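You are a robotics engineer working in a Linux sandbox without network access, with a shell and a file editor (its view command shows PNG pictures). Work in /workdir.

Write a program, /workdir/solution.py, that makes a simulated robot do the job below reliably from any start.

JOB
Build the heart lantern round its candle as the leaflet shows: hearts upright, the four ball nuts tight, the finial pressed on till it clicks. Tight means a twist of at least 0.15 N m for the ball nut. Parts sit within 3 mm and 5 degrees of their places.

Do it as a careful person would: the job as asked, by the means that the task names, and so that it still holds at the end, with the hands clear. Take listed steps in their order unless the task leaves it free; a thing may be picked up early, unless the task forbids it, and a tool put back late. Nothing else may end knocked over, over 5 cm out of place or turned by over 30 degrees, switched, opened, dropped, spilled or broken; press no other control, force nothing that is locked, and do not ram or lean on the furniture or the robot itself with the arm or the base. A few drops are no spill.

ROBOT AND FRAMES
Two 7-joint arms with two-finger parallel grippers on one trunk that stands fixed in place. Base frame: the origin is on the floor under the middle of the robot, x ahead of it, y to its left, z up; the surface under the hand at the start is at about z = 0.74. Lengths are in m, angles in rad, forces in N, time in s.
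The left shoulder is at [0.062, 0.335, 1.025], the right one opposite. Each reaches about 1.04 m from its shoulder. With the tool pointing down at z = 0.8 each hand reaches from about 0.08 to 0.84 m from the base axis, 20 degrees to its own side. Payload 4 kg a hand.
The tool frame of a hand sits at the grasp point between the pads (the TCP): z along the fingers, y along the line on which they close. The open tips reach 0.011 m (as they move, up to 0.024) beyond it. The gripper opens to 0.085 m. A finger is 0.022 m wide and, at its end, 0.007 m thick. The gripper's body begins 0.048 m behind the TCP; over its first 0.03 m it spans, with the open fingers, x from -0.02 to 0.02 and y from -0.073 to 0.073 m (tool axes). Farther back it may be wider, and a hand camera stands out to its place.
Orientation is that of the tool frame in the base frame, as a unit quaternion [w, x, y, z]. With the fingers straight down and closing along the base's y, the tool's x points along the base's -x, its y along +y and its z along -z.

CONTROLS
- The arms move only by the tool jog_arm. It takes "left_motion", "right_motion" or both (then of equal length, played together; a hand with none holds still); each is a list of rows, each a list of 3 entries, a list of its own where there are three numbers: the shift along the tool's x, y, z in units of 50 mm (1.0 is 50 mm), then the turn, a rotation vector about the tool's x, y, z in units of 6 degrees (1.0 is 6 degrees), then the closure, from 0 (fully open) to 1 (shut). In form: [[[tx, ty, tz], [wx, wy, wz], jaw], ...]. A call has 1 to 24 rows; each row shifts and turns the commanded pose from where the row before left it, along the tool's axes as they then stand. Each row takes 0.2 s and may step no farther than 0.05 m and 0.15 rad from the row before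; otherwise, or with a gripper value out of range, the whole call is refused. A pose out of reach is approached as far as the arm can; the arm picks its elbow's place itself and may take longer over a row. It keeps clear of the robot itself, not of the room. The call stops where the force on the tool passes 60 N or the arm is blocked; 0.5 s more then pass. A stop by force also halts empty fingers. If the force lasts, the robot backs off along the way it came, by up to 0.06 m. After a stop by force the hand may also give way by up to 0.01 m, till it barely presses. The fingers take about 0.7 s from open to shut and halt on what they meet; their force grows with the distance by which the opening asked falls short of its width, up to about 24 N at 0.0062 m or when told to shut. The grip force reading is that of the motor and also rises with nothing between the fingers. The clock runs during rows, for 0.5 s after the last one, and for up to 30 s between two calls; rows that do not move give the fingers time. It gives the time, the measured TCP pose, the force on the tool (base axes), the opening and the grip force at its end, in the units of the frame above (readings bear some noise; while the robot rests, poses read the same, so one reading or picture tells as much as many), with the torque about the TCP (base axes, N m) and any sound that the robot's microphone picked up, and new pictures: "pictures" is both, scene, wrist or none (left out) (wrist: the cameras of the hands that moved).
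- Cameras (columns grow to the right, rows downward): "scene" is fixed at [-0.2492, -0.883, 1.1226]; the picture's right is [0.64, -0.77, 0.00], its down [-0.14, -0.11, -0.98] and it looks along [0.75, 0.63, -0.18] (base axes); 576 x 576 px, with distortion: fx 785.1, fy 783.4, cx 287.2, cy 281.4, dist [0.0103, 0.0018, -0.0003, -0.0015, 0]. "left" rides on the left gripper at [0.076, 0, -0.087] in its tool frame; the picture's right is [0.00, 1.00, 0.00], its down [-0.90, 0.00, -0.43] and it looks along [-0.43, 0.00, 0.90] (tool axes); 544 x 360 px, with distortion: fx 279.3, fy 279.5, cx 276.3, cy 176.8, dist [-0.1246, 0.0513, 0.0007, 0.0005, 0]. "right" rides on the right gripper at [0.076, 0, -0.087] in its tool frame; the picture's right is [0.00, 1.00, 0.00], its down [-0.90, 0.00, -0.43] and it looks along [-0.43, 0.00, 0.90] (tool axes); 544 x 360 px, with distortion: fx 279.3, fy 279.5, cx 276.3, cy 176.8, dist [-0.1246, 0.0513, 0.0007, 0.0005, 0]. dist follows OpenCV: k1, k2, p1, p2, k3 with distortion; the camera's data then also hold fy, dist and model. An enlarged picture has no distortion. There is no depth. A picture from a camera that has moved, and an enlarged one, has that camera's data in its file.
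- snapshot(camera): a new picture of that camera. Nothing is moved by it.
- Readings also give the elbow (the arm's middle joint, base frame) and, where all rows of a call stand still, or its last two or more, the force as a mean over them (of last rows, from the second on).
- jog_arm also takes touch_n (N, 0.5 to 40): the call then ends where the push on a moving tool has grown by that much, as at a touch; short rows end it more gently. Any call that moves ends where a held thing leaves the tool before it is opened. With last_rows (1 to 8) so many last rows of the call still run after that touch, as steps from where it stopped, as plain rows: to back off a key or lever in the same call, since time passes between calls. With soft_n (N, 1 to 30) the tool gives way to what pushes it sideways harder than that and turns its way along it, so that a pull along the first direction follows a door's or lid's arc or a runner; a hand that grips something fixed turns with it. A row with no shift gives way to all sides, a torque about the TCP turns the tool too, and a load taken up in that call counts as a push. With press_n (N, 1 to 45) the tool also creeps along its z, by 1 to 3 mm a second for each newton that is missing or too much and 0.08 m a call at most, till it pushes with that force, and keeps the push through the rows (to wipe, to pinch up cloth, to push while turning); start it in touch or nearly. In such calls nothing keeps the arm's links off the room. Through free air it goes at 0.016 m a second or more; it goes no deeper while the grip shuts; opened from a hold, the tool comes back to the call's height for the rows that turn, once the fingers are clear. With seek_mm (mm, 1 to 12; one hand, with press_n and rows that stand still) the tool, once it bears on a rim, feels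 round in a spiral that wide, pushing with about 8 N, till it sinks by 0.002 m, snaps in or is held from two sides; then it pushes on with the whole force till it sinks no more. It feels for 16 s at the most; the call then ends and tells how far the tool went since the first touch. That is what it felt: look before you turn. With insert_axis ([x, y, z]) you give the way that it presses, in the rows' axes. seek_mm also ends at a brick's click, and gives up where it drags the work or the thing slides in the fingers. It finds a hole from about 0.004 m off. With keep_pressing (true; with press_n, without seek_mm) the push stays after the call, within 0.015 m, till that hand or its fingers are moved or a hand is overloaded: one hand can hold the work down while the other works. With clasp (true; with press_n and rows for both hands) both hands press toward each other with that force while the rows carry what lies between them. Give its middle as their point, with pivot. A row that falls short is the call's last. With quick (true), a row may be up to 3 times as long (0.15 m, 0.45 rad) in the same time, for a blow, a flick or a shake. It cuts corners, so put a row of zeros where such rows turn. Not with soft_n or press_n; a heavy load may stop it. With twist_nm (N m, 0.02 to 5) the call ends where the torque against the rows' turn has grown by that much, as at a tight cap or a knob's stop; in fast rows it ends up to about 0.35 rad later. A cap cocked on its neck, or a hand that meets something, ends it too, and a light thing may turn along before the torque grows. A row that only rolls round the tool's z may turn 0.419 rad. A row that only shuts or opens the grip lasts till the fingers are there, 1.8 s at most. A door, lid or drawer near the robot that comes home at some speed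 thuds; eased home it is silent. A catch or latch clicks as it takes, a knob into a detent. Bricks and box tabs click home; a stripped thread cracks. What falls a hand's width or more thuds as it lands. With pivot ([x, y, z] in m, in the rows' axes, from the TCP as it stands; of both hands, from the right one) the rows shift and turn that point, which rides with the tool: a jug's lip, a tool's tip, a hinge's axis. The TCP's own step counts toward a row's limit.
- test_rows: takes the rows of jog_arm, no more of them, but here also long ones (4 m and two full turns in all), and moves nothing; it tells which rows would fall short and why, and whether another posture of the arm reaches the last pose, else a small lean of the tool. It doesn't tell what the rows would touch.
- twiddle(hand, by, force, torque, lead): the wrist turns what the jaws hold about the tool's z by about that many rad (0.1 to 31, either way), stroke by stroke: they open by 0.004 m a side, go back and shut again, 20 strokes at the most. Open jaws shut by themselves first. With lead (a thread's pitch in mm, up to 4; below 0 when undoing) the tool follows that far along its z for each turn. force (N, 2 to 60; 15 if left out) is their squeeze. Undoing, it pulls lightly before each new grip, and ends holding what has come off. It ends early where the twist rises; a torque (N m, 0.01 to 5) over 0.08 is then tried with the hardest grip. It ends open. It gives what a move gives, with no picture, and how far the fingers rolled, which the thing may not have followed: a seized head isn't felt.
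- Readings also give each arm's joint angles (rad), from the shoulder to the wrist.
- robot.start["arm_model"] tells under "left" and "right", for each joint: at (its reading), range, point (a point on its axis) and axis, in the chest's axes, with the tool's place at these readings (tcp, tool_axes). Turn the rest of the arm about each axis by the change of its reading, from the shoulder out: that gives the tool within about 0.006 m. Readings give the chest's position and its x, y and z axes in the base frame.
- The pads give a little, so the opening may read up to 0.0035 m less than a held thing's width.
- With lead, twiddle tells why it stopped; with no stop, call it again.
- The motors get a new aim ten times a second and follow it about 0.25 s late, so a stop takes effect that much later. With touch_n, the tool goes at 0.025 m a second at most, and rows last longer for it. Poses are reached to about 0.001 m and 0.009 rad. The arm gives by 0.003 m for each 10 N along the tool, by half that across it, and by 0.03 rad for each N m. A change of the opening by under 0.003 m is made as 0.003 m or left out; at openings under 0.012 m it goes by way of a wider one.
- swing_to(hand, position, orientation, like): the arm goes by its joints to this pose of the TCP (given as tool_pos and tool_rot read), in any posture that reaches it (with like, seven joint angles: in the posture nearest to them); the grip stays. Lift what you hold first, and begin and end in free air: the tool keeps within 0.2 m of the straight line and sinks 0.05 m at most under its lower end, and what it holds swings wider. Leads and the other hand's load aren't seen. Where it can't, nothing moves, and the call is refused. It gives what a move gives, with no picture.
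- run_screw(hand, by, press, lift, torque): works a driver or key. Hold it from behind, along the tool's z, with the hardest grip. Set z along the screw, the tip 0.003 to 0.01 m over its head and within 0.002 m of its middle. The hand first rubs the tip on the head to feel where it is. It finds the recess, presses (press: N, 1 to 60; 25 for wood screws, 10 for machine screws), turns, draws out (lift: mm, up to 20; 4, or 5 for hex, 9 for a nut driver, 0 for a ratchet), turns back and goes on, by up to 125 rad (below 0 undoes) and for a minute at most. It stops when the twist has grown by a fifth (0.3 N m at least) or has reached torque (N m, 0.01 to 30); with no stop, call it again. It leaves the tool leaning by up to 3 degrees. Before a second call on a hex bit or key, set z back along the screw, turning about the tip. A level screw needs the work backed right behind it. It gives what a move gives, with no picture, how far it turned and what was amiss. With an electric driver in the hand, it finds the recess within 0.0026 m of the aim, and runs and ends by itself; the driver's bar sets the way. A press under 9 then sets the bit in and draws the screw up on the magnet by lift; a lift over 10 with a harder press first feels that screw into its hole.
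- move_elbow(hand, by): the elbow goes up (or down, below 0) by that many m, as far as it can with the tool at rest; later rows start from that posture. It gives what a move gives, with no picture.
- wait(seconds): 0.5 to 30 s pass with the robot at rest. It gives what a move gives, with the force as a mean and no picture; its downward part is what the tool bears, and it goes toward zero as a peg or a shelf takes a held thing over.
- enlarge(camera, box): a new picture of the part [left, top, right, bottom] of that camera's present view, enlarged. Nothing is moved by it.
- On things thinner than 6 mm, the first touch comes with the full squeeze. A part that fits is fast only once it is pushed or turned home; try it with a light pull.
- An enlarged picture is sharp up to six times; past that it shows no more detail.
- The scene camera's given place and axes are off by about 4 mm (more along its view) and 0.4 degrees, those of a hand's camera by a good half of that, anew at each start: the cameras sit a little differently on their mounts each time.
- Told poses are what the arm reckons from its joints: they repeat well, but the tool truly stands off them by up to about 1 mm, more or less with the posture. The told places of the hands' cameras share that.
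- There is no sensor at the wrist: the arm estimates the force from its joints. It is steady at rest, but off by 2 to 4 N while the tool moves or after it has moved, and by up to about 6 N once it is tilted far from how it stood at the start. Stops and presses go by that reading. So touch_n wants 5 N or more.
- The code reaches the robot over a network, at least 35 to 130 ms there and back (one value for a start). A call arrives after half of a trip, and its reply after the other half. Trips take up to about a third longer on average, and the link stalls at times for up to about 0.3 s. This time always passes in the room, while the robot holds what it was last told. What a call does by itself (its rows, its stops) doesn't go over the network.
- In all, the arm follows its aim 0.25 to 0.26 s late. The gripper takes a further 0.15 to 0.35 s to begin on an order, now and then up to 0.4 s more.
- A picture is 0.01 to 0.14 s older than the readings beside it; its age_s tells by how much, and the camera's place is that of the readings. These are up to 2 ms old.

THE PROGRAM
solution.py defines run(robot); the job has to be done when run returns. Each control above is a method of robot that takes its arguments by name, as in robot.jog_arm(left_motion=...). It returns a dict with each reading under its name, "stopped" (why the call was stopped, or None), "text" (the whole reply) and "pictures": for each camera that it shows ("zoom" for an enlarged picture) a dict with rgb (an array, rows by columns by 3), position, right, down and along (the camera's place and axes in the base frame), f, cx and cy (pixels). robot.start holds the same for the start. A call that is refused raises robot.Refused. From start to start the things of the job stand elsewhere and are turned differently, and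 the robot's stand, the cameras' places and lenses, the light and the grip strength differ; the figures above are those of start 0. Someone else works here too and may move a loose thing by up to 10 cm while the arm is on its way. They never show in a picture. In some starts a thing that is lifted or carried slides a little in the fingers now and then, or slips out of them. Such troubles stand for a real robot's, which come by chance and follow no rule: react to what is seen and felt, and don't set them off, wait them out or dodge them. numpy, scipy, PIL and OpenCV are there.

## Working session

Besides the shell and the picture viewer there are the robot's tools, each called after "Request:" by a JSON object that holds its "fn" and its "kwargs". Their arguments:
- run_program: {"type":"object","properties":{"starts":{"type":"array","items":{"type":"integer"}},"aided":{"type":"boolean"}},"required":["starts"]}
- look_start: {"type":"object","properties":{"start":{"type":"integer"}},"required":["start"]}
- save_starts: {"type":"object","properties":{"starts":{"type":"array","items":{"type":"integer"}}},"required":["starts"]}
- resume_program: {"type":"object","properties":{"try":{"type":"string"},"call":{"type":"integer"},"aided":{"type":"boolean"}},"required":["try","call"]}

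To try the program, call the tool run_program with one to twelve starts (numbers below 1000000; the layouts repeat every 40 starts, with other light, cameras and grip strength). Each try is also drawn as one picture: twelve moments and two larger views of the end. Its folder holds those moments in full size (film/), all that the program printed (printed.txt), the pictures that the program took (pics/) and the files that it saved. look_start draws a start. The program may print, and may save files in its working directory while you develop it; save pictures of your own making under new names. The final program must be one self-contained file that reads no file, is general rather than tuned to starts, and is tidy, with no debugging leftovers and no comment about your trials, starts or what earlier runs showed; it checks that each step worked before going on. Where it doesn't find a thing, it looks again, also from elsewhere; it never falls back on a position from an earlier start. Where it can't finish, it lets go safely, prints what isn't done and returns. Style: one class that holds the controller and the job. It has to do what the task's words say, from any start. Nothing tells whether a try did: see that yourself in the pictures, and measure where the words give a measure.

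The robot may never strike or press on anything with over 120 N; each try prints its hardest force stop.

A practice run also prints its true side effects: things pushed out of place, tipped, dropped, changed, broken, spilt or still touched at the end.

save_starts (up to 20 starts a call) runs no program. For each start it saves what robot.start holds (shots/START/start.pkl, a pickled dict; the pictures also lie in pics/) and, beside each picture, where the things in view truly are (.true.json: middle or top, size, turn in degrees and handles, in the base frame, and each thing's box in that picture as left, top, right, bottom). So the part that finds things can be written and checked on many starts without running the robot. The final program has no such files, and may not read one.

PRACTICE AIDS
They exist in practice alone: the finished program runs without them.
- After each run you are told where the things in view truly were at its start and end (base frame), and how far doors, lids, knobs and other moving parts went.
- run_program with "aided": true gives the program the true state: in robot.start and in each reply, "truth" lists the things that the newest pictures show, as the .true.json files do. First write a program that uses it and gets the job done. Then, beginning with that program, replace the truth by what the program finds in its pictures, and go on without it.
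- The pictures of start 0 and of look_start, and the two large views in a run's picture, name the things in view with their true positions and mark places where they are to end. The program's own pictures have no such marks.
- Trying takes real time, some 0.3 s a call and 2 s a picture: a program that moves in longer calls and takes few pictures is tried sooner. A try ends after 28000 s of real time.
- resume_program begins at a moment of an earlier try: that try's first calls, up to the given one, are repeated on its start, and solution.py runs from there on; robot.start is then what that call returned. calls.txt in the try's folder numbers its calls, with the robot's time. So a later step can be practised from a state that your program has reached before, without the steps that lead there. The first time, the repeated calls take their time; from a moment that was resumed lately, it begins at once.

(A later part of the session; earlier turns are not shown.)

View /workdir/start0/pics/000_scene.png

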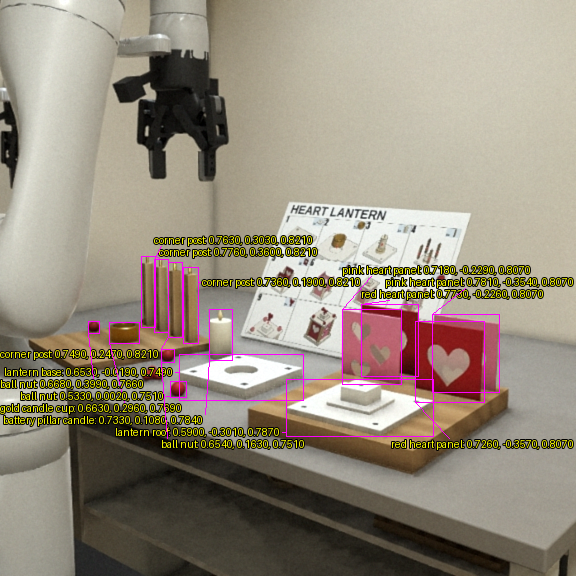

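```bash
cd /workdir && wc -l src/*.py dev.py && cat src/10_head.py src/20_kit.py
```

```text
   232 src/10_head.py
   154 src/20_kit.py
   216 src/30_motion.py
   240 src/40_vision.py
   251 src/50_find.py
   204 src/60_handle.py
   184 src/70_job.py
   188 src/80_top.py
    69 src/90_run.py
   108 dev.py
  1846 total
"""Builds the heart lantern round its candle, step by step as the leaflet shows."""

from itertools import product
from types import SimpleNamespace

import cv2
import numpy as np
from scipy.ndimage import map_coordinates
from scipy.optimize import differential_evolution, least_squares
from scipy.spatial.transform import Rotation

MM = 0.001
DEG = np.pi / 180
UP = np.array([0.0, 0.0, 1.0])
TABLE = 0.74
HANDS = ("left", "right")
OTHER = {"left": "right", "right": "left"}
ALL_ROUND = np.arange(24) * np.pi / 12
QUARTERS = np.arange(4) * np.pi / 2


# ---------------------------------------------------------------- geometry

def turn(vector):
    return cv2.Rodrigues(np.array(vector, float))[0]


def turn_of(matrix):
    return Rotation.from_matrix(matrix[:3, :3]).as_rotvec()


def frame(place=(0, 0, 0), rotation=None, yaw=0.0):
    pose = np.eye(4)
    pose[:3, :3] = turn(yaw * UP) if rotation is None else rotation
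    pose[:3, 3] = place
    return pose


def inverse(pose):
    return frame(-pose[:3, :3].T @ pose[:3, 3], pose[:3, :3].T)


def apply(pose, points):
    return np.asarray(points) @ pose[:3, :3].T + pose[:3, 3]


def raised(pose, height):
    return frame(height * UP) @ pose


def backed(pose, way):
    """A tool pose drawn back along the fingers."""
    return pose @ frame(-way * UP)


def yaw_of(pose):
    return np.arctan2(pose[1, 0], pose[0, 0])


def tilt_of(pose):
    return np.arccos(np.clip(pose[2, 2], -1, 1))


def wrap(angle, period=2 * np.pi):
    return (angle + period / 2) % period - period / 2


def apart(a, b):
    """Level distance between two poses."""
    return np.linalg.norm(a[:2, 3] - b[:2, 3])


def gap(a, b):
    """The distance and the angle between two poses."""
    return np.linalg.norm(a[:3, 3] - b[:3, 3]), np.linalg.norm(turn_of(inverse(a) @ b))


def blend(a, b, part):
    """The pose that lies part of the way from a to b."""
    change = inverse(a) @ b
    return a @ frame(part * change[:3, 3], turn(part * turn_of(change)))


def align(a, b):
    """The smallest rotation that turns direction a into direction b."""
    axis = np.cross(a, b)
    size = np.linalg.norm(axis)
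    return turn(axis / max(size, 1e-12) * np.arctan2(size, np.dot(a, b)))


def downward(place, yaw=0.0, pitch=0.0):
    """A tool pose with the fingers down; a positive pitch lowers the camera's side."""
    return frame(place, turn(yaw * UP) @ turn([0, np.pi - pitch, 0]))


def disc(radius, z=0.0, x=0.0, y=0.0, count=48):
    angle = np.arange(count) * 2 * np.pi / count
    return np.column_stack([x + radius * np.cos(angle), y + radius * np.sin(angle),
                            np.full(count, z)]) * MM


def drum(radius, height):
    """A cylinder with chamfered rims."""
    return np.vstack([disc(radius - 1), disc(radius, 1), disc(radius, height - 1), disc(radius - 1, height)])


def corners(xs, ys, zs):
    return lattice(xs, ys, zs) * MM


def square(half, z=0.0, x=0.0, y=0.0):
    return corners((x - half, x + half), (y - half, y + half), (z,))


def ball(radius, count=500):
    z = (2 * np.arange(count) + 1) / count - 1
    angle, ring = np.arange(count) * np.pi * (3 - 5 ** 0.5), np.sqrt(1 - z * z)
    return np.column_stack([ring * np.cos(angle), ring * np.sin(angle), z]) * radius * MM


def block(xs, ys, zs, rounding=0.0):
    """A solid between these bounds (mm), its upright edges rounded: (middle, half size, rounding)."""
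    low, high = np.sort([xs, ys, zs], axis=1).T * MM
    return (low + high) / 2, (high - low) / 2, rounding * MM


def pillar(half, zs, rounded=False):
    return block((-half, half), (-half, half), zs, half if rounded else 0.0)


def filling(solid, spacing=0.009):
    """Points all over a solid's surface."""
    middle, half, rounding = solid
    points = lattice(*[np.linspace(-h, h, int(2 * h / spacing) + 2) for h in half])
    points = points[(abs(points) > half - 1e-9).any(1)]
    if rounding:
        points[:, :2] *= rounding / np.maximum(np.hypot(*points[:, :2].T), rounding)[:, None]
    return points + middle


def distance(points, pose, solid):
    """Signed distance of points from a solid that stands at pose."""
    middle, half, rounding = solid
    out = abs(apply(inverse(pose), points) - middle) - half
    flat = out[..., :2] + rounding
    side = np.linalg.norm(np.maximum(flat, 0), axis=-1) + np.minimum(flat.max(-1), 0) - rounding
    return (np.hypot(np.maximum(side, 0), np.maximum(out[..., 2], 0))
            + np.minimum(np.maximum(side, out[..., 2]), 0))


def shadowed(eye, points, pose, solid, margin):
    """Which points a solid hides from the eye."""
    middle, half, _ = solid
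    start = apply(inverse(pose), eye) - middle
    ray = apply(inverse(pose), points) - middle - start + 1e-12
    a, b = (-half - margin - start) / ray, (half + margin - start) / ray
    enter, leave = np.minimum(a, b).max(-1), np.maximum(a, b).min(-1)
    return (enter < leave) & (leave > 0) & (enter < 1 - 3 * margin / np.linalg.norm(ray, axis=-1))


def span(reach, step):
    """Steps from -reach to reach."""
    return np.arange(-round(reach / step), round(reach / step) + 1) * step


def lattice(*axes):
    """All points with their coordinates from these ranges."""
    return np.stack(np.meshgrid(*axes, indexing="ij"), -1).reshape(-1, len(axes))


def steepest(layers):
    """The gradient, as a complex number, of whichever layer changes the most at each place."""
    slopes = np.array([np.gradient(layer, axis=0) + 1j * np.gradient(layer, axis=1) for layer in layers])
    return np.take_along_axis(slopes, abs(slopes).argmax(0)[None], 0)[0]


def trace(clouds, flats, spacing):
    """Points and short tangents along the joint outline of convex clouds; flats are their images."""
    rings = [cv2.convexHull(np.float32(flat), returnPoints=False)[:, 0] for flat in flats]
    rings = [np.r_[ring, ring[0]] for ring in rings]
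    points, tangents = [], []
    for cloud, flat, ring in zip(clouds, flats, rings):
        run = np.r_[0, np.cumsum(np.linalg.norm(np.diff(flat[ring], axis=0), axis=1))]
        count = int(np.clip(run[-1] / spacing, 12, 600))
        along = (np.arange(count) + 0.5) / count * run[-1]
        here, ahead, behind = (
            np.column_stack([np.interp((along + offset) % run[-1], run, values)
                             for values in np.hstack([cloud, flat])[ring].T]) for offset in (0, 0.3, -0.3))
        free = np.ones(count, bool)
        for other, hull in zip(flats, rings):
            if other is not flat:
                side, way = np.diff(other[hull], axis=0), here[:, None, 3:] - other[hull[:-1]]
                free &= (side[:, 0] * way[..., 1] < side[:, 1] * way[..., 0]).any(1)
        points.append(here[free, :3])
        tangents.append((ahead - behind)[free, :3])
    return np.vstack(points), np.vstack(tangents)


# ---------------------------------------------------------------- the gripper

OPENING = 0.0853
CAMERA = frame([0.0757, 0, -0.0866], turn([0, -25.5 * DEG, 0]) @ turn(90 * DEG * UP))


def tip_reach(width):
    """How far the fingertips reach beyond the TCP at this opening."""
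    return np.sqrt(0.0575 ** 2 - (width / 2 - 0.0057) ** 2) - 0.033


def hand_solids(width):
    """The fingers, palm, cameras and wrist, in the tool frame."""
    pad, tip = width / 2 / MM, tip_reach(width) / MM
    knuckle = 64 + 10 * width / OPENING
    solids = [block((-21, 21), (-43, 43), (-103, -48)), pillar(39, (-220, -103), True),
              block((-56, -32), (-18, 18), (-121, -82)), block((30, 100), (-14, 14), (-125, -86)),
              block((30, 82), (-47, 47), (-173, -148)), pillar(47, (-350, -220), True)]
    for side in (-1, 1):
        for half, inner, outer, zs in ((11, pad, pad + 7.5, (tip - 38, tip)),
                                       (11, pad + 7, pad + 14, (tip - 38, tip - 6)),
                                       (20, max(pad - 4, 1), pad + 14, (tip - 68, tip - 38)),
                                       (14, pad, min(pad + 36, knuckle), (tip - 62, tip - 38)),
                                       (14, 35, knuckle, (-98, tip - 62))):
            solids.append(block((-half, half), (side * inner, side * outer), zs))
    return solids


def pinch(height, width, yaw, pitch):
    """The tool pose, from a round thing's middle, that takes it there with the fingertips clear of the ground."""
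    room, slope = height - 1.5 * MM, abs(np.sin(pitch))
    inset = min(0.011, 0.4 * room / max(slope, 0.01))
    depth = min((room - inset * slope) / np.cos(pitch), 0.0055)
    return downward([0, 0, 0], yaw, pitch) @ frame([np.sign(pitch) * (inset - 0.011), 0, depth - tip_reach(width)])

# ---------------------------------------------------------------- the kit (mm)
# A part's origin is the middle of its foot; a nut's is the middle of its ball, and the
# finial's lies between its lobes. A post's grooves face its +x and +y, a panel's front its -y.

CORNERS = [(-55, -55), (55, -55), (55, 55), (-55, 55)]
PANELS = ("red panel", "pink panel")
PANEL = [block((-50.5, 50.5), (-2, 2), (0, 128))]
SOLIDS = {
    "leaflet": [block((-3, 40), (-215, 215), (0, 303))],
    "post rack": [block((-140, 140), (-115, 115), (0, 15))],
    "panel rack": [block((-150, 150), (-125, 125), (0, 30))],
    "base": [pillar(72, (0, 18))],
    "cup": [pillar(27, (0, 29), True)],
    "candle": [pillar(20, (0, 70), True), pillar(5, (70, 89), True)],
    "post": [pillar(5, (0, 12)), pillar(9, (12, 141)), pillar(3, (141, 156), True)],
    "red panel": PANEL,
    "pink panel": PANEL,
    "roof": [pillar(72, (0, 8)), pillar(34, (8, 14)), pillar(20, (14, 34))],
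    "nut": [pillar(12, (-9, 12), True)],
    "finial": [block((-18, 18), (-7, 7), (-20, 8)), pillar(8, (-30, -20), True),
               pillar(3, (-39, -30), True)],
}

# Outlines to be found in pictures: (clouds of points whose convex hulls make up the shape, colour,
# +1 where the inside has more of that colour, -1 where it has less, 0 where either may be).
LOBE = np.vstack([ball(1) * [8.7, 7, 11.6] @ turn([0, -25.5 * DEG, 0]) + [0.0082, 0, -0.0033], -0.0244 * UP])
LOBES = [LOBE, LOBE * [-1, 1, 1]]
LEAN = turn([0, 31 * DEG, 0])
COLLAR = np.vstack([disc(8, -30), disc(8, -27), disc(4, -24)])
POST_TOP = [corners(xs, ys, (141,)) for xs, ys in (((-9, 9), (-9, -2.6)), ((-9, -2.6), (-8.9, 9)),
                                                   ((-3, 4), (-3, 4)), ((2.6, 9), (2.6, 9)))]
PANEL_OUTLINE = ([([corners((-50.5, 50.5), (-2, 2), (6, 128))], "red", 1)]
                 + [([corners((x,), (-2, 2), (6, 128))], "red", 0) for x in (-50.5, 50.5)])
PANEL_ENDS = {side: [([corners((side * 50.5, side * 20), (-2, 2), (6, 128))], "red", 1),
                     ([corners((side * 50.5,), (-1.2, 1.2), (6,))], "red", 0),
                     ([corners((side * 50.5,), (-1.2, 1.2), (128,))], "any", 0)] for side in (-1, 1)}
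OUTLINES = {
    "table": [([corners((0, 40), (-300, 300), (0,))], "white", 1)],
    "leaflet": [([corners((0, 60), (-210, 210), (0,)) @ LEAN], "white", 1)],
    "post rack": [([corners((-140, 140), (-115, 115), (15,))], "warm", 1)],
    "panel rack": [([corners((-150, 150), (-125, 125), (30,))], "warm", 1)],
    "base": [([square(72, 18)], "white", 1), ([disc(27.6, 18)], "white", -1)]
    + [([square(5.3, 18, x, y)], "white", -1) for x, y in CORNERS],
    "roof": [([square(72, 8)], "white", 1)] + [([disc(3.6, 8, x, y)], "white", -1) for x, y in CORNERS],
    "cup": [([disc(26, 29)], "any", 0), ([disc(22, 29)], "any", 0), ([drum(27, 29)], "any", 0)],
    "candle": [([disc(19, 70)], "any", 0), ([drum(20, 70)], "any", 0)],
    "post": [(POST_TOP, "any", 0), ([corners((-9, 9), (-9, 9), (12, 141))], "any", 0)],
    "red panel": PANEL_OUTLINE,
    "pink panel": PANEL_OUTLINE,
    "stud": [([np.vstack([disc(3), disc(3, 5.5), disc(2, 7)])], "warm", 1)],
    "nut": [([ball(11.7)], "red", 1)],
    "finial": [(LOBES + [COLLAR, np.vstack([disc(4, -24), disc(4, -14)])], "red", 1)],
}

# Things that may fall over: how high their middle then lies, how far it is from their foot, and their outlines.
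LYING = {"post": (9, 76.5), "candle": (20, 35), "red panel": (2, 64), "pink panel": (2, 64)}
FALLEN = {
    "post": [([corners((-9, 9), (-9, 9), (12, 141)), corners((-5, 5), (-5, 5), (0, 13)),
               np.vstack([disc(3, 140), disc(3, 156)])], "any", 0)],
    "candle": [([drum(20, 70), np.vstack([disc(2, 69), disc(4.5, 77), disc(1, 89)])], "any", 0)],
    **dict.fromkeys(PANELS, [([corners((-50.5, 50.5), (-2, 2), (0, 128))], "red", 1)]),
}

# Points inside the hearts of the panels.
HEART = np.array([(x, 0, z) for x, z in ((-11, 6), (-7, 8), (-12, 1), (-6, 3), (-6, -4), (0, 0), (0, -5), (0, -10),
                                         (6, -4), (6, 3), (12, 1), (7, 8), (11, 6))]) * MM
HEARTS = {"red panel": 2 * HEART + 0.073 * UP,
          "pink panel": np.vstack([HEART + np.array([x, 0, z]) * MM for x, z in ((-17, 99), (17, 70), (-17, 41))])}

# How things rest on a level surface, the yaws (degrees) to try, and the least match that counts.
STANCES = {"leaflet": frame(rotation=LEAN), "nut": frame([0, 0, 0.009]),
           "finial": frame([0, 0, 0.007], turn([92.3 * DEG, 0, 0]))}
YAWS = {"leaflet": range(-24, 25, 2), "post rack": range(-30, 31, 2), "panel rack": range(-30, 31, 2),
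        "base": range(-45, 45, 3), "roof": range(-45, 45, 3), "finial": range(0, 360, 10)}
MATCH = {"table": 0.15, "leaflet": 0.2, "post rack": 0.45, "panel rack": 0.45, "cup": 0.4}
UPRIGHT_YAWS = {"candle": (0,), "post": range(0, 90, 10), **dict.fromkeys(PANELS, range(0, 180, 3))}
PLAY = {"cup": (3, 3, 0, 0, 0, 0), "candle": (3, 3, 0, 0, 0, 0), "nut": (3, 3, 0, 0, 0, 0),
        "finial": (3, 3, 0, 0, 0, 6), "post": (3, 3, 0, 0, 0, 2), "red panel": (2, 2, 0, 0, 0, 1),
        "pink panel": (2, 2, 0, 0, 0, 1)}
GIRTHS = {"base": 46.7, "cup": 54, "candle": 40, "post": 18, "red panel": 4, "pink panel": 4, "roof": 39, "nut": 24,
          "finial": (35.2, 14, 46.7)}
# How far a thing may swing (degrees), shift and sink in the fingers.
SLIDES = {"nut": (0, 3, 6), "red panel": (13, 1.2, 38), "pink panel": (13, 1.2, 38)}
COLOURS = {"white": [(0, 0.3, 0.7)], "warm": [(1, 0, -1)], "red": [(1, -1.6, 0.6)], "any": np.eye(3)}


def tipped(tilt):
    """The pose of a nut that lies on its side, its hole toward +x."""
    return frame([0, 0, 0.0113], turn([0, -tilt, 0]))


def middle_of(kind, pose):
    """The frame halfway along the body of a post, the candle or a panel."""
    return pose @ frame(LYING[kind][1] * MM * UP)


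def lying(kind, slope=0.0):
    """The pose of a fallen thing with its middle over the origin and its top toward -y."""
    height, middle = np.array(LYING[kind]) * MM
    return frame((height + 0.9 * middle * abs(np.sin(slope))) * UP, turn([np.pi / 2 - slope, 0, 0])) @ frame(-middle * UP)


def across(kind, shift, yaw, lean):
    """A hold across a post or candle that lies, so far from its middle toward its top."""
    radius, middle = np.array(LYING[kind]) * MM
    return frame((middle + shift) * UP, turn([-np.pi / 2, 0, 0])) @ pinch(radius, 2 * radius, yaw, lean)


def fallen(kind, pose):
    return kind in FALLEN and tilt_of(pose) > 5 * DEG


def outlines_of(kind, pose):
    return (FALLEN if fallen(kind, pose) else OUTLINES)[kind]


def play_of(kind, pose):
    """How far (mm, degrees) a resting thing may be from where it seems to be."""
    return np.array(PLAY[kind] if kind in PLAY and not fallen(kind, pose) else (3, 3, 0, 0, 0, 2))


def skin(kind):
    """Points all over a thing."""
    return np.vstack([filling(solid) for solid in SOLIDS[kind]])


def girth(kind, hold):
    """How wide a thing is between the fingers; hold is the tool's pose in its frame."""
    return np.broadcast_to(GIRTHS[kind], 3)[abs(hold[:3, 1]).argmax()] * MM


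def opening(kind, hold):
    """How wide the fingers have to be on their way to a hold."""
    aside = abs(hold[1, 3]) if kind.endswith("panel") else 0
    return girth(kind, hold) + max(0.017, 2 * aside + 0.007)


def settled(kind, hold):
    """The hold as it is once a thing with flat faces has come to lie between the pads."""
    if kind not in ("post", "red panel", "pink panel"):
        return hold
    grip = inverse(hold)
    normal = grip[:3, abs(grip[1, :3]).argmax()]
    grip = frame(rotation=align(normal, [0, np.sign(normal[1]), 0])) @ grip
    return inverse(frame([0, -grip[1, 3], 0]) @ grip)


class Trouble(Exception):
    """A step didn't work out."""


class Stuck(Trouble):
    """A step didn't work out, and another try wouldn't help."""
```

```bash
cd /workdir && cat src/30_motion.py
```

```text
class LanternBuilder:
    """The controller and the job."""

    def __init__(self, robot):
        self.robot = robot
        self.reading = dict(robot.start)
        self.bias = {hand: np.zeros(3) for hand in HANDS}
        self.aim = {hand: self.tool(hand) for hand in HANDS}
        self.jaw = {hand: 0.0 for hand in HANDS}
        self.mount = {hand: np.eye(4) for hand in HANDS}
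        self.seen = dict(self.aim)
        self.held = {hand: None for hand in HANDS}
        self.things = []
        self.fixtures = []
        self.wall = np.inf
        self.done = []
        chest = frame(self.reading["chest position"], np.array(self.reading["chest axes"]).T)
        model = self.reading["arm_model"]
        self.shoulder = {hand: apply(chest, model[hand]["point"][1]) for hand in HANDS}
        chain = np.array(model["left"]["point"][1::2] + [model["left"]["tcp"]])
        self.links = np.linalg.norm(np.diff(chain, axis=0), axis=1)

    # ------------------------------------------------------------ readings

    def call(self, control, **arguments):
        reply = getattr(self.robot, control)(**arguments)
        self.reading.update(reply)
        return reply

    def tool(self, hand):
        w, x, y, z = self.reading[hand + "_tool_rot"]
        return frame(self.reading[hand + "_tool_pos"] + self.bias[hand], Rotation.from_quat([x, y, z, w]).as_matrix())

    def width(self, hand):
        return self.reading[hand + "_grip_width"]

    def force(self, hand):
        return np.array(self.reading[hand + "_contact_force"])

    # ------------------------------------------------------------ reach and room

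    def stretch(self, hand, pose):
        """From the shoulder to the wrist."""
        return apply(pose, -self.links[2] * UP) - self.shoulder[hand]

    def posture(self, hand, pose):
        """The joint angles that reach a pose with the elbow up."""
        upper, fore = self.links[:2]
        way = self.stretch(hand, pose)
        length = np.clip(np.linalg.norm(way), upper - fore + MM, upper + fore - MM)
        heading = np.arctan2(way[1], way[0])
        bend = np.arccos((length ** 2 - upper ** 2 - fore ** 2) / (2 * upper * fore))
        lift = (np.arctan2(np.hypot(*way[:2]), way[2])
                - np.arccos((upper ** 2 + length ** 2 - fore ** 2) / (2 * upper * length)))
        wrist = (turn(heading * UP) @ turn([0, lift + bend, 0])).T @ pose[:3, :3]
        side = 1 if hand == "left" else -1
        return np.array([-side * heading, lift, 0, bend, side * np.arctan2(wrist[1, 2], wrist[0, 2]),
                         tilt_of(wrist), side * np.arctan2(-wrist[2, 1], wrist[2, 0])])

    def slack(self, hand, pose):
        """How much farther the wrist could reach."""
        return self.links[:2].sum() - 0.011 - np.linalg.norm(self.stretch(hand, pose))

    def reaches(self, hand, pose):
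        if self.slack(hand, pose) < 0:
            return False
        joints = abs(self.posture(hand, pose))
        return joints[3] < 2.3 and joints[4] < 2.0 and 0.3 < joints[5] < 1.9 and joints[6] < 2.65

    def strain(self, hand, pose):
        """How awkward a pose is for the wrist: rolled far, nearly straight, bent far or near the wall."""
        sway, bend, roll = abs(self.posture(hand, pose)[4:])
        least = min(bend, self.posture(hand, raised(pose, 0.08))[5] + 0.1)
        near = 6 * (backed(pose, self.links[2])[1, 3] - self.wall + 0.16)
        return 0.02 * roll + 0.5 * np.maximum([roll - 2.3, 0.55 - least, bend - 1.7, sway - 1.6, near], 0).sum()

    def leaned(self, hand, pose):
        """The pose with the wrist leant toward the shoulder as far as the reach demands."""
        for _ in range(40):
            if self.slack(hand, pose) >= 0:
                break
            axis = np.cross(pose[:3, 2], pose[:3, 3] - self.shoulder[hand])
            pose = frame(pose[:3, 3], turn(axis / np.linalg.norm(axis) * DEG) @ pose[:3, :3])
        return pose

    def obstacles(self, without=()):
        """(pose, solid) of all that stands about."""
        skipped = [*without, *self.held.values()]
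        return self.fixtures + [(thing.pose, solid) for thing in self.things
                                if not thing.lost and not any(thing is other for other in skipped)
                                for solid in SOLIDS[thing.kind]]

    def body(self, width, thing=None):
        """Points on the hand and on what it holds, also once that has slid down, in the tool frame."""
        points = [filling(solid) for solid in hand_solids(width)]
        if thing:
            points += [apply(raised(thing.grip, slide), skin(thing.kind)) for slide in (0, 0.02)]
        return np.vstack(points)

    def clearance(self, poses, body, without=(), enough=0.03):
        """The least distance between a body at these poses and the things about."""
        points = np.vstack([apply(pose, body) for pose in poses])
        least = enough
        for pose, solid in self.obstacles(without):
            middle, size = apply(pose, solid[0]), abs(pose[:3, :3]) @ solid[1] + enough
            near = points[points[:, 2] < middle[2] + size[2]]
            near = near[(abs(near - middle) < size).all(1)]
            if len(near):
                least = min(least, distance(near, pose, solid).min())
        return least

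    # ------------------------------------------------------------ moving

    def between(self, hand, start, goal, step):
        """Poses from start to goal; the wrist rolls the way that its joint allows."""
        def split(pose):
            lean = align(-UP, pose[:3, 2])
            return np.r_[pose[:3, 3], turn_of(lean), yaw_of(lean.T @ pose[:3, :3])]

        first, change = split(start), split(goal) - split(start)
        short = wrap(change[6])
        for roll in (short, short - np.copysign(2 * np.pi, short)):
            change[6] = roll
            count = int(max(np.linalg.norm(change[:3]) / step,
                            (np.linalg.norm(change[3:6]) + abs(roll)) / min(0.13, 6 * step))) + 1
            path = [frame(p[:3], turn(p[3:6]) @ turn(p[6] * UP) @ np.diag([1, -1, -1]))
                    for p in first + np.outer(np.arange(1, count + 1) / count, change)]
            wrist = [self.reading[hand + "_joint angles"][6]]
            wrist += [self.posture(hand, pose)[6] for pose in path]
            if abs(short) < 0.1 or abs(np.unwrap(wrist)[-1]) < np.pi:
                break
        return path

    def follow(self, hand, path, rest=0, **options):
        """Runs through the poses; gives the last reply."""
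        rows, first = [], self.aim[hand]
        last = first
        for pose in list(path) + [path[-1]] * rest:
            change = inverse(last) @ pose
            shift, spin = change[:3, 3], turn_of(change)
            parts = int(max(np.linalg.norm(shift) / 0.0495, np.linalg.norm(spin) / 0.148)) + 1
            rows += [[(turn(-spin * k / parts) @ shift / parts / 0.05).tolist(),
                      (spin / parts / (6 * DEG)).tolist(), self.jaw[hand]] for k in range(parts)]
            last = pose
        for row in range(0, len(rows), 24):
            reply = self.call("jog_arm", **{hand + "_motion": rows[row:row + 24]}, **options)
            if reply["stopped"]:
                break
        if reply["stopped"]:
            way = last[:3, 3] - first[:3, 3]
            last = blend(first, last, (self.tool(hand) - first)[:3, 3] @ way / max(way @ way, 1e-9))
        shift, spin = gap(last, self.tool(hand))
        self.aim[hand] = self.tool(hand) if shift > 0.008 or spin > 3 * DEG or "press_n" in options else last
        self.check_hold(hand, reply)
        return reply

    def check_hold(self, hand, reply):
        """Notices when the held thing has slipped from the fingers."""
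        thing = self.held[hand]
        gone = self.width(hand) < MM or "left the tool" in (reply["stopped"] or "")
        if thing and gone and self.jaw[hand] == 1 and not thing.built:
            thing.pose, thing.lost, self.held[hand] = self.aim[hand] @ thing.grip, True, None
            raise Trouble(f"the {thing.kind} slipped from the fingers")

    def move(self, hand, goal, step=0.03, rest=0, **options):
        return self.follow(hand, self.between(hand, self.aim[hand], goal, step), rest, **options)

    def route(self, hand, start, goal, body):
        """Poses from over the start to over the goal, off the wall and at the lowest height that clears everything."""
        for height in np.arange(max(start[2, 3], goal[2, 3]), 1.2, 0.02):
            over = [raised(pose, height - pose[2, 3]) for pose in (start, goal)]
            across = [self.leaned(hand, pose) for pose in over[:1] + self.between(hand, *over, 0.04)]
            across = [frame([0, min(0, self.wall - 0.02 - apply(pose, body)[:, 1].max()), 0]) @ pose for pose in across]
            low = apart(start, goal) > 0.04 and min(apply(pose, body)[:, 2].min() for pose in across) < TABLE + 0.115
            if not low and self.clearance(across, body) > 0.016:
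                return over, across[1:]
        raise Trouble(f"there is no free way for the {hand} hand")

    def raise_elbow(self, hand):
        """Rolling the tool swings the elbow out, toward the wall or the other arm."""
        aside = np.cross(self.stretch(hand, self.aim[hand]), UP)
        if abs((self.reading[hand + "_elbow"] - self.shoulder[hand]) @ aside) > 0.08 * np.linalg.norm(aside):
            self.call("move_elbow", hand=hand, by=0.2)

    def travel(self, hand, goal):
        """Up, across and down to the goal."""
        start, thing = self.aim[hand], self.held[hand]
        over, across = self.route(hand, start, goal, self.body(self.width(hand), thing))
        legs = [self.between(hand, start, over[0], 0.035), across, over[1:] + self.between(hand, over[1], goal, 0.03)]
        for leg in legs:
            leg = np.array([self.leaned(hand, pose) for pose in leg])
            if abs(leg[-1] - self.aim[hand]).max() < 1e-6:
                continue
            spin = sum(gap(a, b)[1] for a, b in zip(leg, leg[1:]))
            for piece in np.array_split(leg, int(spin / 0.75) + 1 if hand == "left" else 1):
                if self.follow(hand, piece, rest=1)["stopped"]:
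                    raise Trouble(f"the {hand} hand was stopped on its way")
                self.raise_elbow(hand)
        shift, spin = gap(self.leaned(hand, goal), self.tool(hand))
        if shift > 0.008 or spin > 3 * DEG:
            raise Trouble(f"the {hand} hand didn't get to its place")

    def set_jaw(self, hand, width):
        """Opens or shuts the fingers; gives the opening that they come to."""
        self.jaw[hand] = float(np.clip(1 - width / OPENING, 0, 1))
        self.follow(hand, [self.aim[hand]])
        return self.width(hand)

    def use(self, hand):
        """Takes the other hand out of the way."""
        self.park(OTHER[hand])

    def park(self, hand):
        self.travel(hand, downward([0.45, 1.15 * self.shoulder[hand][1], 1.08], np.pi))
```

```bash
cd /workdir && cat src/40_vision.py
```

```text
    # ------------------------------------------------------------ pictures

    def view_of(self, hand, picture):
        axes = np.column_stack([picture["right"], picture["down"], picture["along"]])
        told = frame(picture["position"], Rotation.from_matrix(axes).as_matrix())
        return SimpleNamespace(
            hand=hand, rgb=np.asarray(picture["rgb"], np.float32), told=told, eye=told @ self.mount[hand],
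            tool=told @ inverse(CAMERA), width=self.width(hand), layers={},
            focus=np.array([picture["f"], picture.get("fy", picture["f"])]),
            middle=np.array([picture["cx"], picture["cy"]]), bend=np.array(picture.get("dist", [0] * 5)))

    def heed(self, view):
        """A picture tells the tool's place more finely than the readings; the aim is drawn toward it."""
        hand = view.hand
        self.seen[hand] = view.tool
        self.bias[hand] = view.tool[:3, 3] - self.reading[hand + "_tool_pos"]
        shift, spin = gap(self.aim[hand], view.tool)
        self.aim[hand] = blend(self.aim[hand], view.tool, 1 if shift > 1.5 * MM or spin > DEG else 0.3)
        return view

    def look(self, hand):
        return self.heed(self.view_of(hand, self.call("snapshot", camera=hand)["pictures"][hand]))

    def look_at(self, hand, points, margin=0.006):
        """A picture of the hand's camera, enlarged round the points."""
        whole = self.view_of(hand, self.robot.start["pictures"][hand])
        eye = self.tool(hand) @ CAMERA @ self.mount[hand]
        size = np.array(whole.rgb.shape[1::-1])
        around = np.vstack([points + margin * way for way in (*np.eye(3), *-np.eye(3))])
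        pixels = np.clip(self.project(whole, around, eye), 0, size)
        half = np.clip((np.ptp(pixels, axis=0) / size).max(), 1 / 6, 1) * size / 2
        middle = np.clip((pixels.min(0) + pixels.max(0)) / 2, half, size - half)
        box = [int(round(value)) for value in (*(middle - half), *(middle + half))]
        return self.heed(self.view_of(hand, self.call("enlarge", camera=hand, box=box)["pictures"]["zoom"]))

    @staticmethod
    def project(view, points, eye=None, bent=True):
        local = apply(inverse(view.eye if eye is None else eye), points)
        x, y = np.moveaxis(np.clip(local[..., :2] / np.maximum(local[..., 2:], MM), -3, 3), -1, 0)
        k1, k2, p1, p2, k3 = view.bend * bent
        r2 = x * x + y * y
        gain = 1 + r2 * (k1 + r2 * (k2 + r2 * k3))
        return np.stack([x * gain + 2 * p1 * x * y + p2 * (r2 + 2 * x * x),
                         y * gain + 2 * p2 * x * y + p1 * (r2 + 2 * y * y)], -1) * view.focus + view.middle

    @staticmethod
    def layers(view, colour):
        if colour not in view.layers:
            view.layers[colour] = [cv2.GaussianBlur(view.rgb @ np.float32(mix), (0, 0), 0.9)
                                   for mix in COLOURS[colour]]
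        return view.layers[colour]

    def visible(self, view, points, covers=()):
        """Which points are in the picture, behind neither the fingers nor the given solids."""
        pixels, size = self.project(view, points), np.array(view.rgb.shape[1::-1])
        seen = ((pixels > 3) & (pixels < size - 4)).all(-1)
        for solid in hand_solids(view.width)[6:] + hand_solids(view.width)[:1]:
            seen[seen] = ~shadowed(view.eye[:3, 3], points[seen], view.tool, solid, 1.5 * MM)
        for pose, solid in covers:
            seen[seen] = ~shadowed(view.eye[:3, 3], points[seen], pose, solid, 0.7 * MM)
        return seen

    # ------------------------------------------------------------ fitting outlines to pictures

    def contour(self, view, clouds, pose, covers, spacing):
        """The points of an outline that are in view, their pixels, and the outline's direction in the picture."""
        clouds = [apply(pose, cloud) for cloud in clouds]
        points, tangents = trace(clouds, [self.project(view, cloud, bent=False) for cloud in clouds], spacing)
        seen = slice(None) if covers is None else self.visible(view, points, covers)
        pixels = self.project(view, points[seen])
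        along = self.project(view, (points + tangents)[seen]) - pixels
        return points[seen], pixels, along / np.maximum(np.linalg.norm(along, axis=1), 1e-9)[:, None]

    def edges(self, view, outlines, pose, reach, covers):
        """Looks across the outlines for edges: rows of point, normal, pixel found, scale, strength."""
        rows = [np.zeros((0, 9))]
        for clouds, colour, sense in outlines:
            points, pixels, along = self.contour(view, clouds, pose, covers, 5)
            if not len(points):
                continue
            normals = along[:, ::-1] * [1, -1]
            scale = apply(inverse(view.eye), points)[:, 2] / view.focus[0]
            extent = np.ceil(max(reach / np.median(scale), 2.5))
            steps = np.arange(-extent - 1.5, extent + 1.6, 0.5)
            across = pixels[:, None] + steps[:, None] * normals[:, None]
            profile = np.array([
                sum(map_coordinates(layer, (across + k * along[:, None]).T[::-1], order=1, mode="nearest").T
                    for k in (-1.5, 0, 1.5)) / 3 for layer in self.layers(view, colour)])
            slope, steps = profile[..., :-4] - profile[..., 4:], steps[2:-2]
            slope = (slope * sense if sense else abs(slope)).max(0)
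            peaks = (slope[:, 1:-1] >= slope[:, :-2]) & (slope[:, 1:-1] > slope[:, 2:])
            liking = peaks * np.sqrt(np.maximum(slope[:, 1:-1], 0)) * np.exp(-(steps[1:-1] / extent) ** 2)
            best, row = liking.argmax(1) + 1, np.arange(len(points))
            low, top, high = (slope[row, best + k] for k in (-1, 0, 1))
            offset = steps[best] + 0.25 * np.clip((low - high) / np.minimum(low - 2 * top + high, -1e-6), -1, 1)
            rows.append(np.column_stack([apply(inverse(pose), points), normals, pixels + offset[:, None] * normals,
                                         scale, top * (liking.max(1) > 0)]))
        return np.vstack(rows)

    def fit(self, views, outlines, pose, play, pivot=None, reach=0.004, covers=(), calibrate=False):
        """Fits outlines to pictures. play is how far (mm, degrees) the pose may be off along and about
        the pivot's axes. Gives the pose and the share of the outline in view that was found."""
        pivot = frame(pose[:3, 3]) if pivot is None else pivot
        play = np.r_[play, [2.5, 2.5, 2.5, 0.3, 0.3, 0.3] if calibrate else [0] * 6] * np.repeat([MM, DEG] * 2, 3)
        free, relative = play > 0, inverse(pivot) @ pose

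        def unpack(values):
            change = np.zeros(12)
            change[free] = values * play[free]
            return pivot @ frame(change[:3], turn(change[3:6])) @ relative, frame(change[6:9], turn(change[9:]))

        def misses(values, found):
            trial, mount = unpack(values)
            return np.concatenate([
                ((self.project(view, apply(trial, rows[:, :3]), view.told @ mount if calibrate else None)
                  - rows[:, 5:7]) * rows[:, 3:5]).sum(1) * rows[:, 7] for view, rows in zip(views, found)])

        def cost(values, found, slop):
            miss = misses(values, found) / slop
            return np.r_[np.sign(miss) * np.sqrt(np.log1p(miss ** 2) * 40 * len(views) / len(miss)), values]

        values = np.zeros(free.sum())
        for extent in np.geomspace(reach, 0.8 * MM, 5):
            rows = [self.edges(view, outlines, pose, extent, covers) for view in views]
            found = [part[part[:, 8] > 5] for part in rows]
            if sum(map(len, found)) < 8:
                return pose, 0.0
            values = least_squares(cost, values, args=(found, extent / 3), max_nfev=12).x
            pose, mount = unpack(values)
            if calibrate:
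                self.mount[views[0].hand] = mount
                for view in views:
                    view.eye = view.told @ mount
        tolerance = np.maximum(0.5 * MM, 0.8 * np.concatenate([part[:, 7] for part in found]))
        return pose, np.sum(abs(misses(values, found)) < tolerance) / sum(map(len, rows))

    def edge_maps(self, view, colour, sense, shrink):
        """For each of 16 directions, where the shrunk picture has an edge that runs that way."""
        slope = steepest([cv2.resize(layer, None, fx=shrink, fy=shrink, interpolation=cv2.INTER_AREA).T
                          for layer in self.layers(view, colour)]).T
        ridge = np.maximum(abs(slope) - 0.8 * cv2.GaussianBlur(abs(slope), (0, 0), 2.5), 0)
        facing = np.sin(np.angle(slope) - np.arange(16)[:, None, None] * np.pi / 8)
        maps = ridge ** 2 / (ridge ** 2 + 2.5) * np.maximum(facing * sense if sense else abs(facing), 0) ** 8
        return np.array([np.pad(cv2.dilate(layer, np.ones((3, 3))) + 0.2 * layer, 1) / 1.2 for layer in np.float32(maps)])

    def match(self, views, outlines, poses, shifts, cell, covers=None):
        """How much of the outlines lies within a cell of an edge, in enlarged pictures: for each pose and shift."""
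        shifts = np.broadcast_to(np.float32(shifts), (len(poses), *np.shape(shifts)[-2:]))
        scores, weights = np.zeros(shifts.shape[:2]), np.full((len(poses), 1), 1e-9)
        for view in views:
            pixel = np.linalg.norm(view.eye[:3, 3] - poses[0][:3, 3]) / view.focus[0]
            shrink = min(1.5 * pixel / cell, 1)
            lens = np.array([[view.focus[0], 0, view.middle[0] + 0.5], [0, view.focus[1], view.middle[1] + 0.5],
                             [0, 0, 1]]) * [[shrink], [shrink], [1]] @ view.eye[:3, :3].T
            maps = {kind: self.edge_maps(view, *kind, shrink) for kind in {outline[1:] for outline in outlines}}
            for (k, pose), (clouds, *kind) in product(enumerate(poses), outlines):
                points, _, along = self.contour(view, clouds, pose, covers, max(2.5 * cell / pixel, 6))
                way = np.rint(np.arctan2(along[:, 1], along[:, 0]) * 8 / np.pi).astype(int) % 16
                x, y, z = np.float32(lens @ (points - view.eye[:3, 3]).T)[:, None] + np.float32(
                    lens @ shifts[k].T)[..., None]
                layers = maps[tuple(kind)]
                found = layers[way, np.int32(np.clip(y / z + 1, 0, layers.shape[1] - 1)),
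                               np.int32(np.clip(x / z + 1, 0, layers.shape[2] - 1))]
                scores[k] += found.sum(1) / np.sqrt(len(points) + 1)
                weights[k] += len(points) / np.sqrt(len(points) + 1)
        return scores / weights

    def redness(self, view):
        """For each pixel: 1 where it is red, below 0 where it isn't, and 0 on the fingers and on known things."""
        field = np.where(self.layers(view, "red")[0] > 0.12 * view.rgb.sum(-1), 1, -0.5).astype(np.float32)
        known = [(thing.pose, solid) for thing in self.things for solid in SOLIDS[thing.kind]
                 if not (thing.lost or thing.kind.endswith(("rack", "base")))]
        for pose, (middle, half, _) in known + [(view.tool, solid) for solid in hand_solids(view.width)[6:]]:
            points = apply(pose, middle + lattice(*[(-1, 1)] * 3) * (half + 0.003))
            if apply(inverse(view.eye), points)[:, 2].min() > 0.01:
                cv2.fillConvexPoly(field, cv2.convexHull(np.int32(self.project(view, points, bent=False))), 0)
        return cv2.GaussianBlur(field, (0, 0), 2)

    def fit_red_patch(self, views, place):
        """The pose, if any, near a place at which a panel covers the red that nothing else explains."""
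        fields = [self.redness(view) for view in views]
        face = lattice(np.linspace(-47, 47, 10), [0], np.linspace(-61, 61, 12)) * MM

        def loss(values):
            middles, turns = values[:3].T, Rotation.from_rotvec(values[3:].T).as_matrix()
            points = middles[:, None] + face @ turns.transpose(0, 2, 1)
            total = 3000 * np.maximum(self.surface(points) - points[..., 2], 0).mean(1)
            for view, field in zip(views, fields):
                sight = view.eye[:3, 3] - middles
                area = abs((sight * turns[:, :, 1]).sum(1)) / np.linalg.norm(sight, axis=1) ** 3
                total -= area * cv2.remap(field, np.float32(self.project(view, points)), None, cv2.INTER_LINEAR).mean(1)
            return total

        bounds = [(at - 0.2, at + 0.2) for at in place] + [(TABLE, TABLE + 0.2)] + [(-2.2, 2.2)] * 3
        best = differential_evolution(loss, bounds, strategy="rand1bin", maxiter=250, popsize=25, tol=0.003,
                                      mutation=(0.3, 0.8), recombination=0.9, seed=0, polish=False,
                                      updating="deferred", vectorized=True)
        return [frame(best.x[:3], turn(best.x[3:])) @ frame(-0.064 * UP)] if best.fun < -0.5 else []

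    def face_up(self, views, kind, pose):
        """Which way round a panel lies within its outline, by its hearts; None if they aren't seen."""
        poses = [pose @ frame(0.064 * UP, np.diag([x, x * z, z])) @ frame(-0.064 * UP) for x in (1, -1) for z in (1, -1)]
        fields = [self.redness(view) for view in views]
        red = [np.mean([cv2.remap(field, np.float32(self.project(view, apply(pose, HEARTS[kind])))[None], None,
                                  cv2.INTER_LINEAR) for view, field in zip(views, fields)]) for pose in poses]
        return poses[np.argmin(red)] if min(red) < 0.3 else None

    def search(self, views, outlines, stance, yaws, low, high, covers=(), cell=0.002):
        """Tries outlines, posed as in stance and turned by each yaw, all over a level area.
        Gives the places, how well each matches, and the best yaw for each."""
        outlines = [([apply(stance, cloud) for cloud in clouds], *rest) for clouds, *rest in outlines
                    if rest[0] == outlines[0][1]]
        traces = [trace(clouds, [cloud[:, :2] / cell for cloud in clouds], 1) for clouds, _, _ in outlines]
        size = int(max(np.hypot(*points[:, :2].T).max() for points, _ in traces) / cell) + 2
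        xs, ys = (np.arange(a - size * cell, b + size * cell, cell) for a, b in zip(low, high))
        grid = np.stack(np.meshgrid(xs, ys, [traces[0][0][:, 2].mean()], indexing="ij"), -1)[:, :, 0]
        _, colour, sense = outlines[0]
        field, weight = 0, 0
        for view in views:
            pixels = np.float32(self.project(view, grid))
            seen = cv2.resize(np.float32(self.visible(view, grid[::3, ::3], covers)), grid.shape[1::-1])
            slope = steepest([cv2.GaussianBlur(cv2.remap(layer, pixels, None, cv2.INTER_LINEAR,
                                                         borderMode=cv2.BORDER_REPLICATE), (0, 0), 0.9)
                              for layer in self.layers(view, colour)])
            field = field + seen * abs(slope) / (abs(slope) + 4) * np.exp(1j * np.angle(slope) * (1 if sense else 2))
            weight = weight + seen
        field = field / np.maximum(weight, 1)
        scores = []
        for yaw in yaws:
            kernel = np.zeros((2 * size + 1,) * 2, complex)
            for (points, tangents), (_, _, sense) in zip(traces, outlines):
                place = (points[:, 0] + 1j * points[:, 1]) * np.exp(1j * yaw) / cell + size * (1 + 1j)
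                inward = np.exp(1j * (np.arctan2(tangents[:, 1], tangents[:, 0]) + yaw + np.pi / 2))
                np.add.at(kernel, (np.rint(place.real).astype(int), np.rint(place.imag).astype(int)),
                          inward * sense if sense else inward ** 2)
            kernel /= sum(len(points) for points, _ in traces)
            scores.append(sum(cv2.matchTemplate(np.float32(part(field)), np.float32(part(kernel)), cv2.TM_CCORR)
                              for part in (np.real, np.imag)))
        return grid[size:-size, size:-size, :2], np.max(scores, 0), np.array(yaws)[np.argmax(scores, 0)]
```

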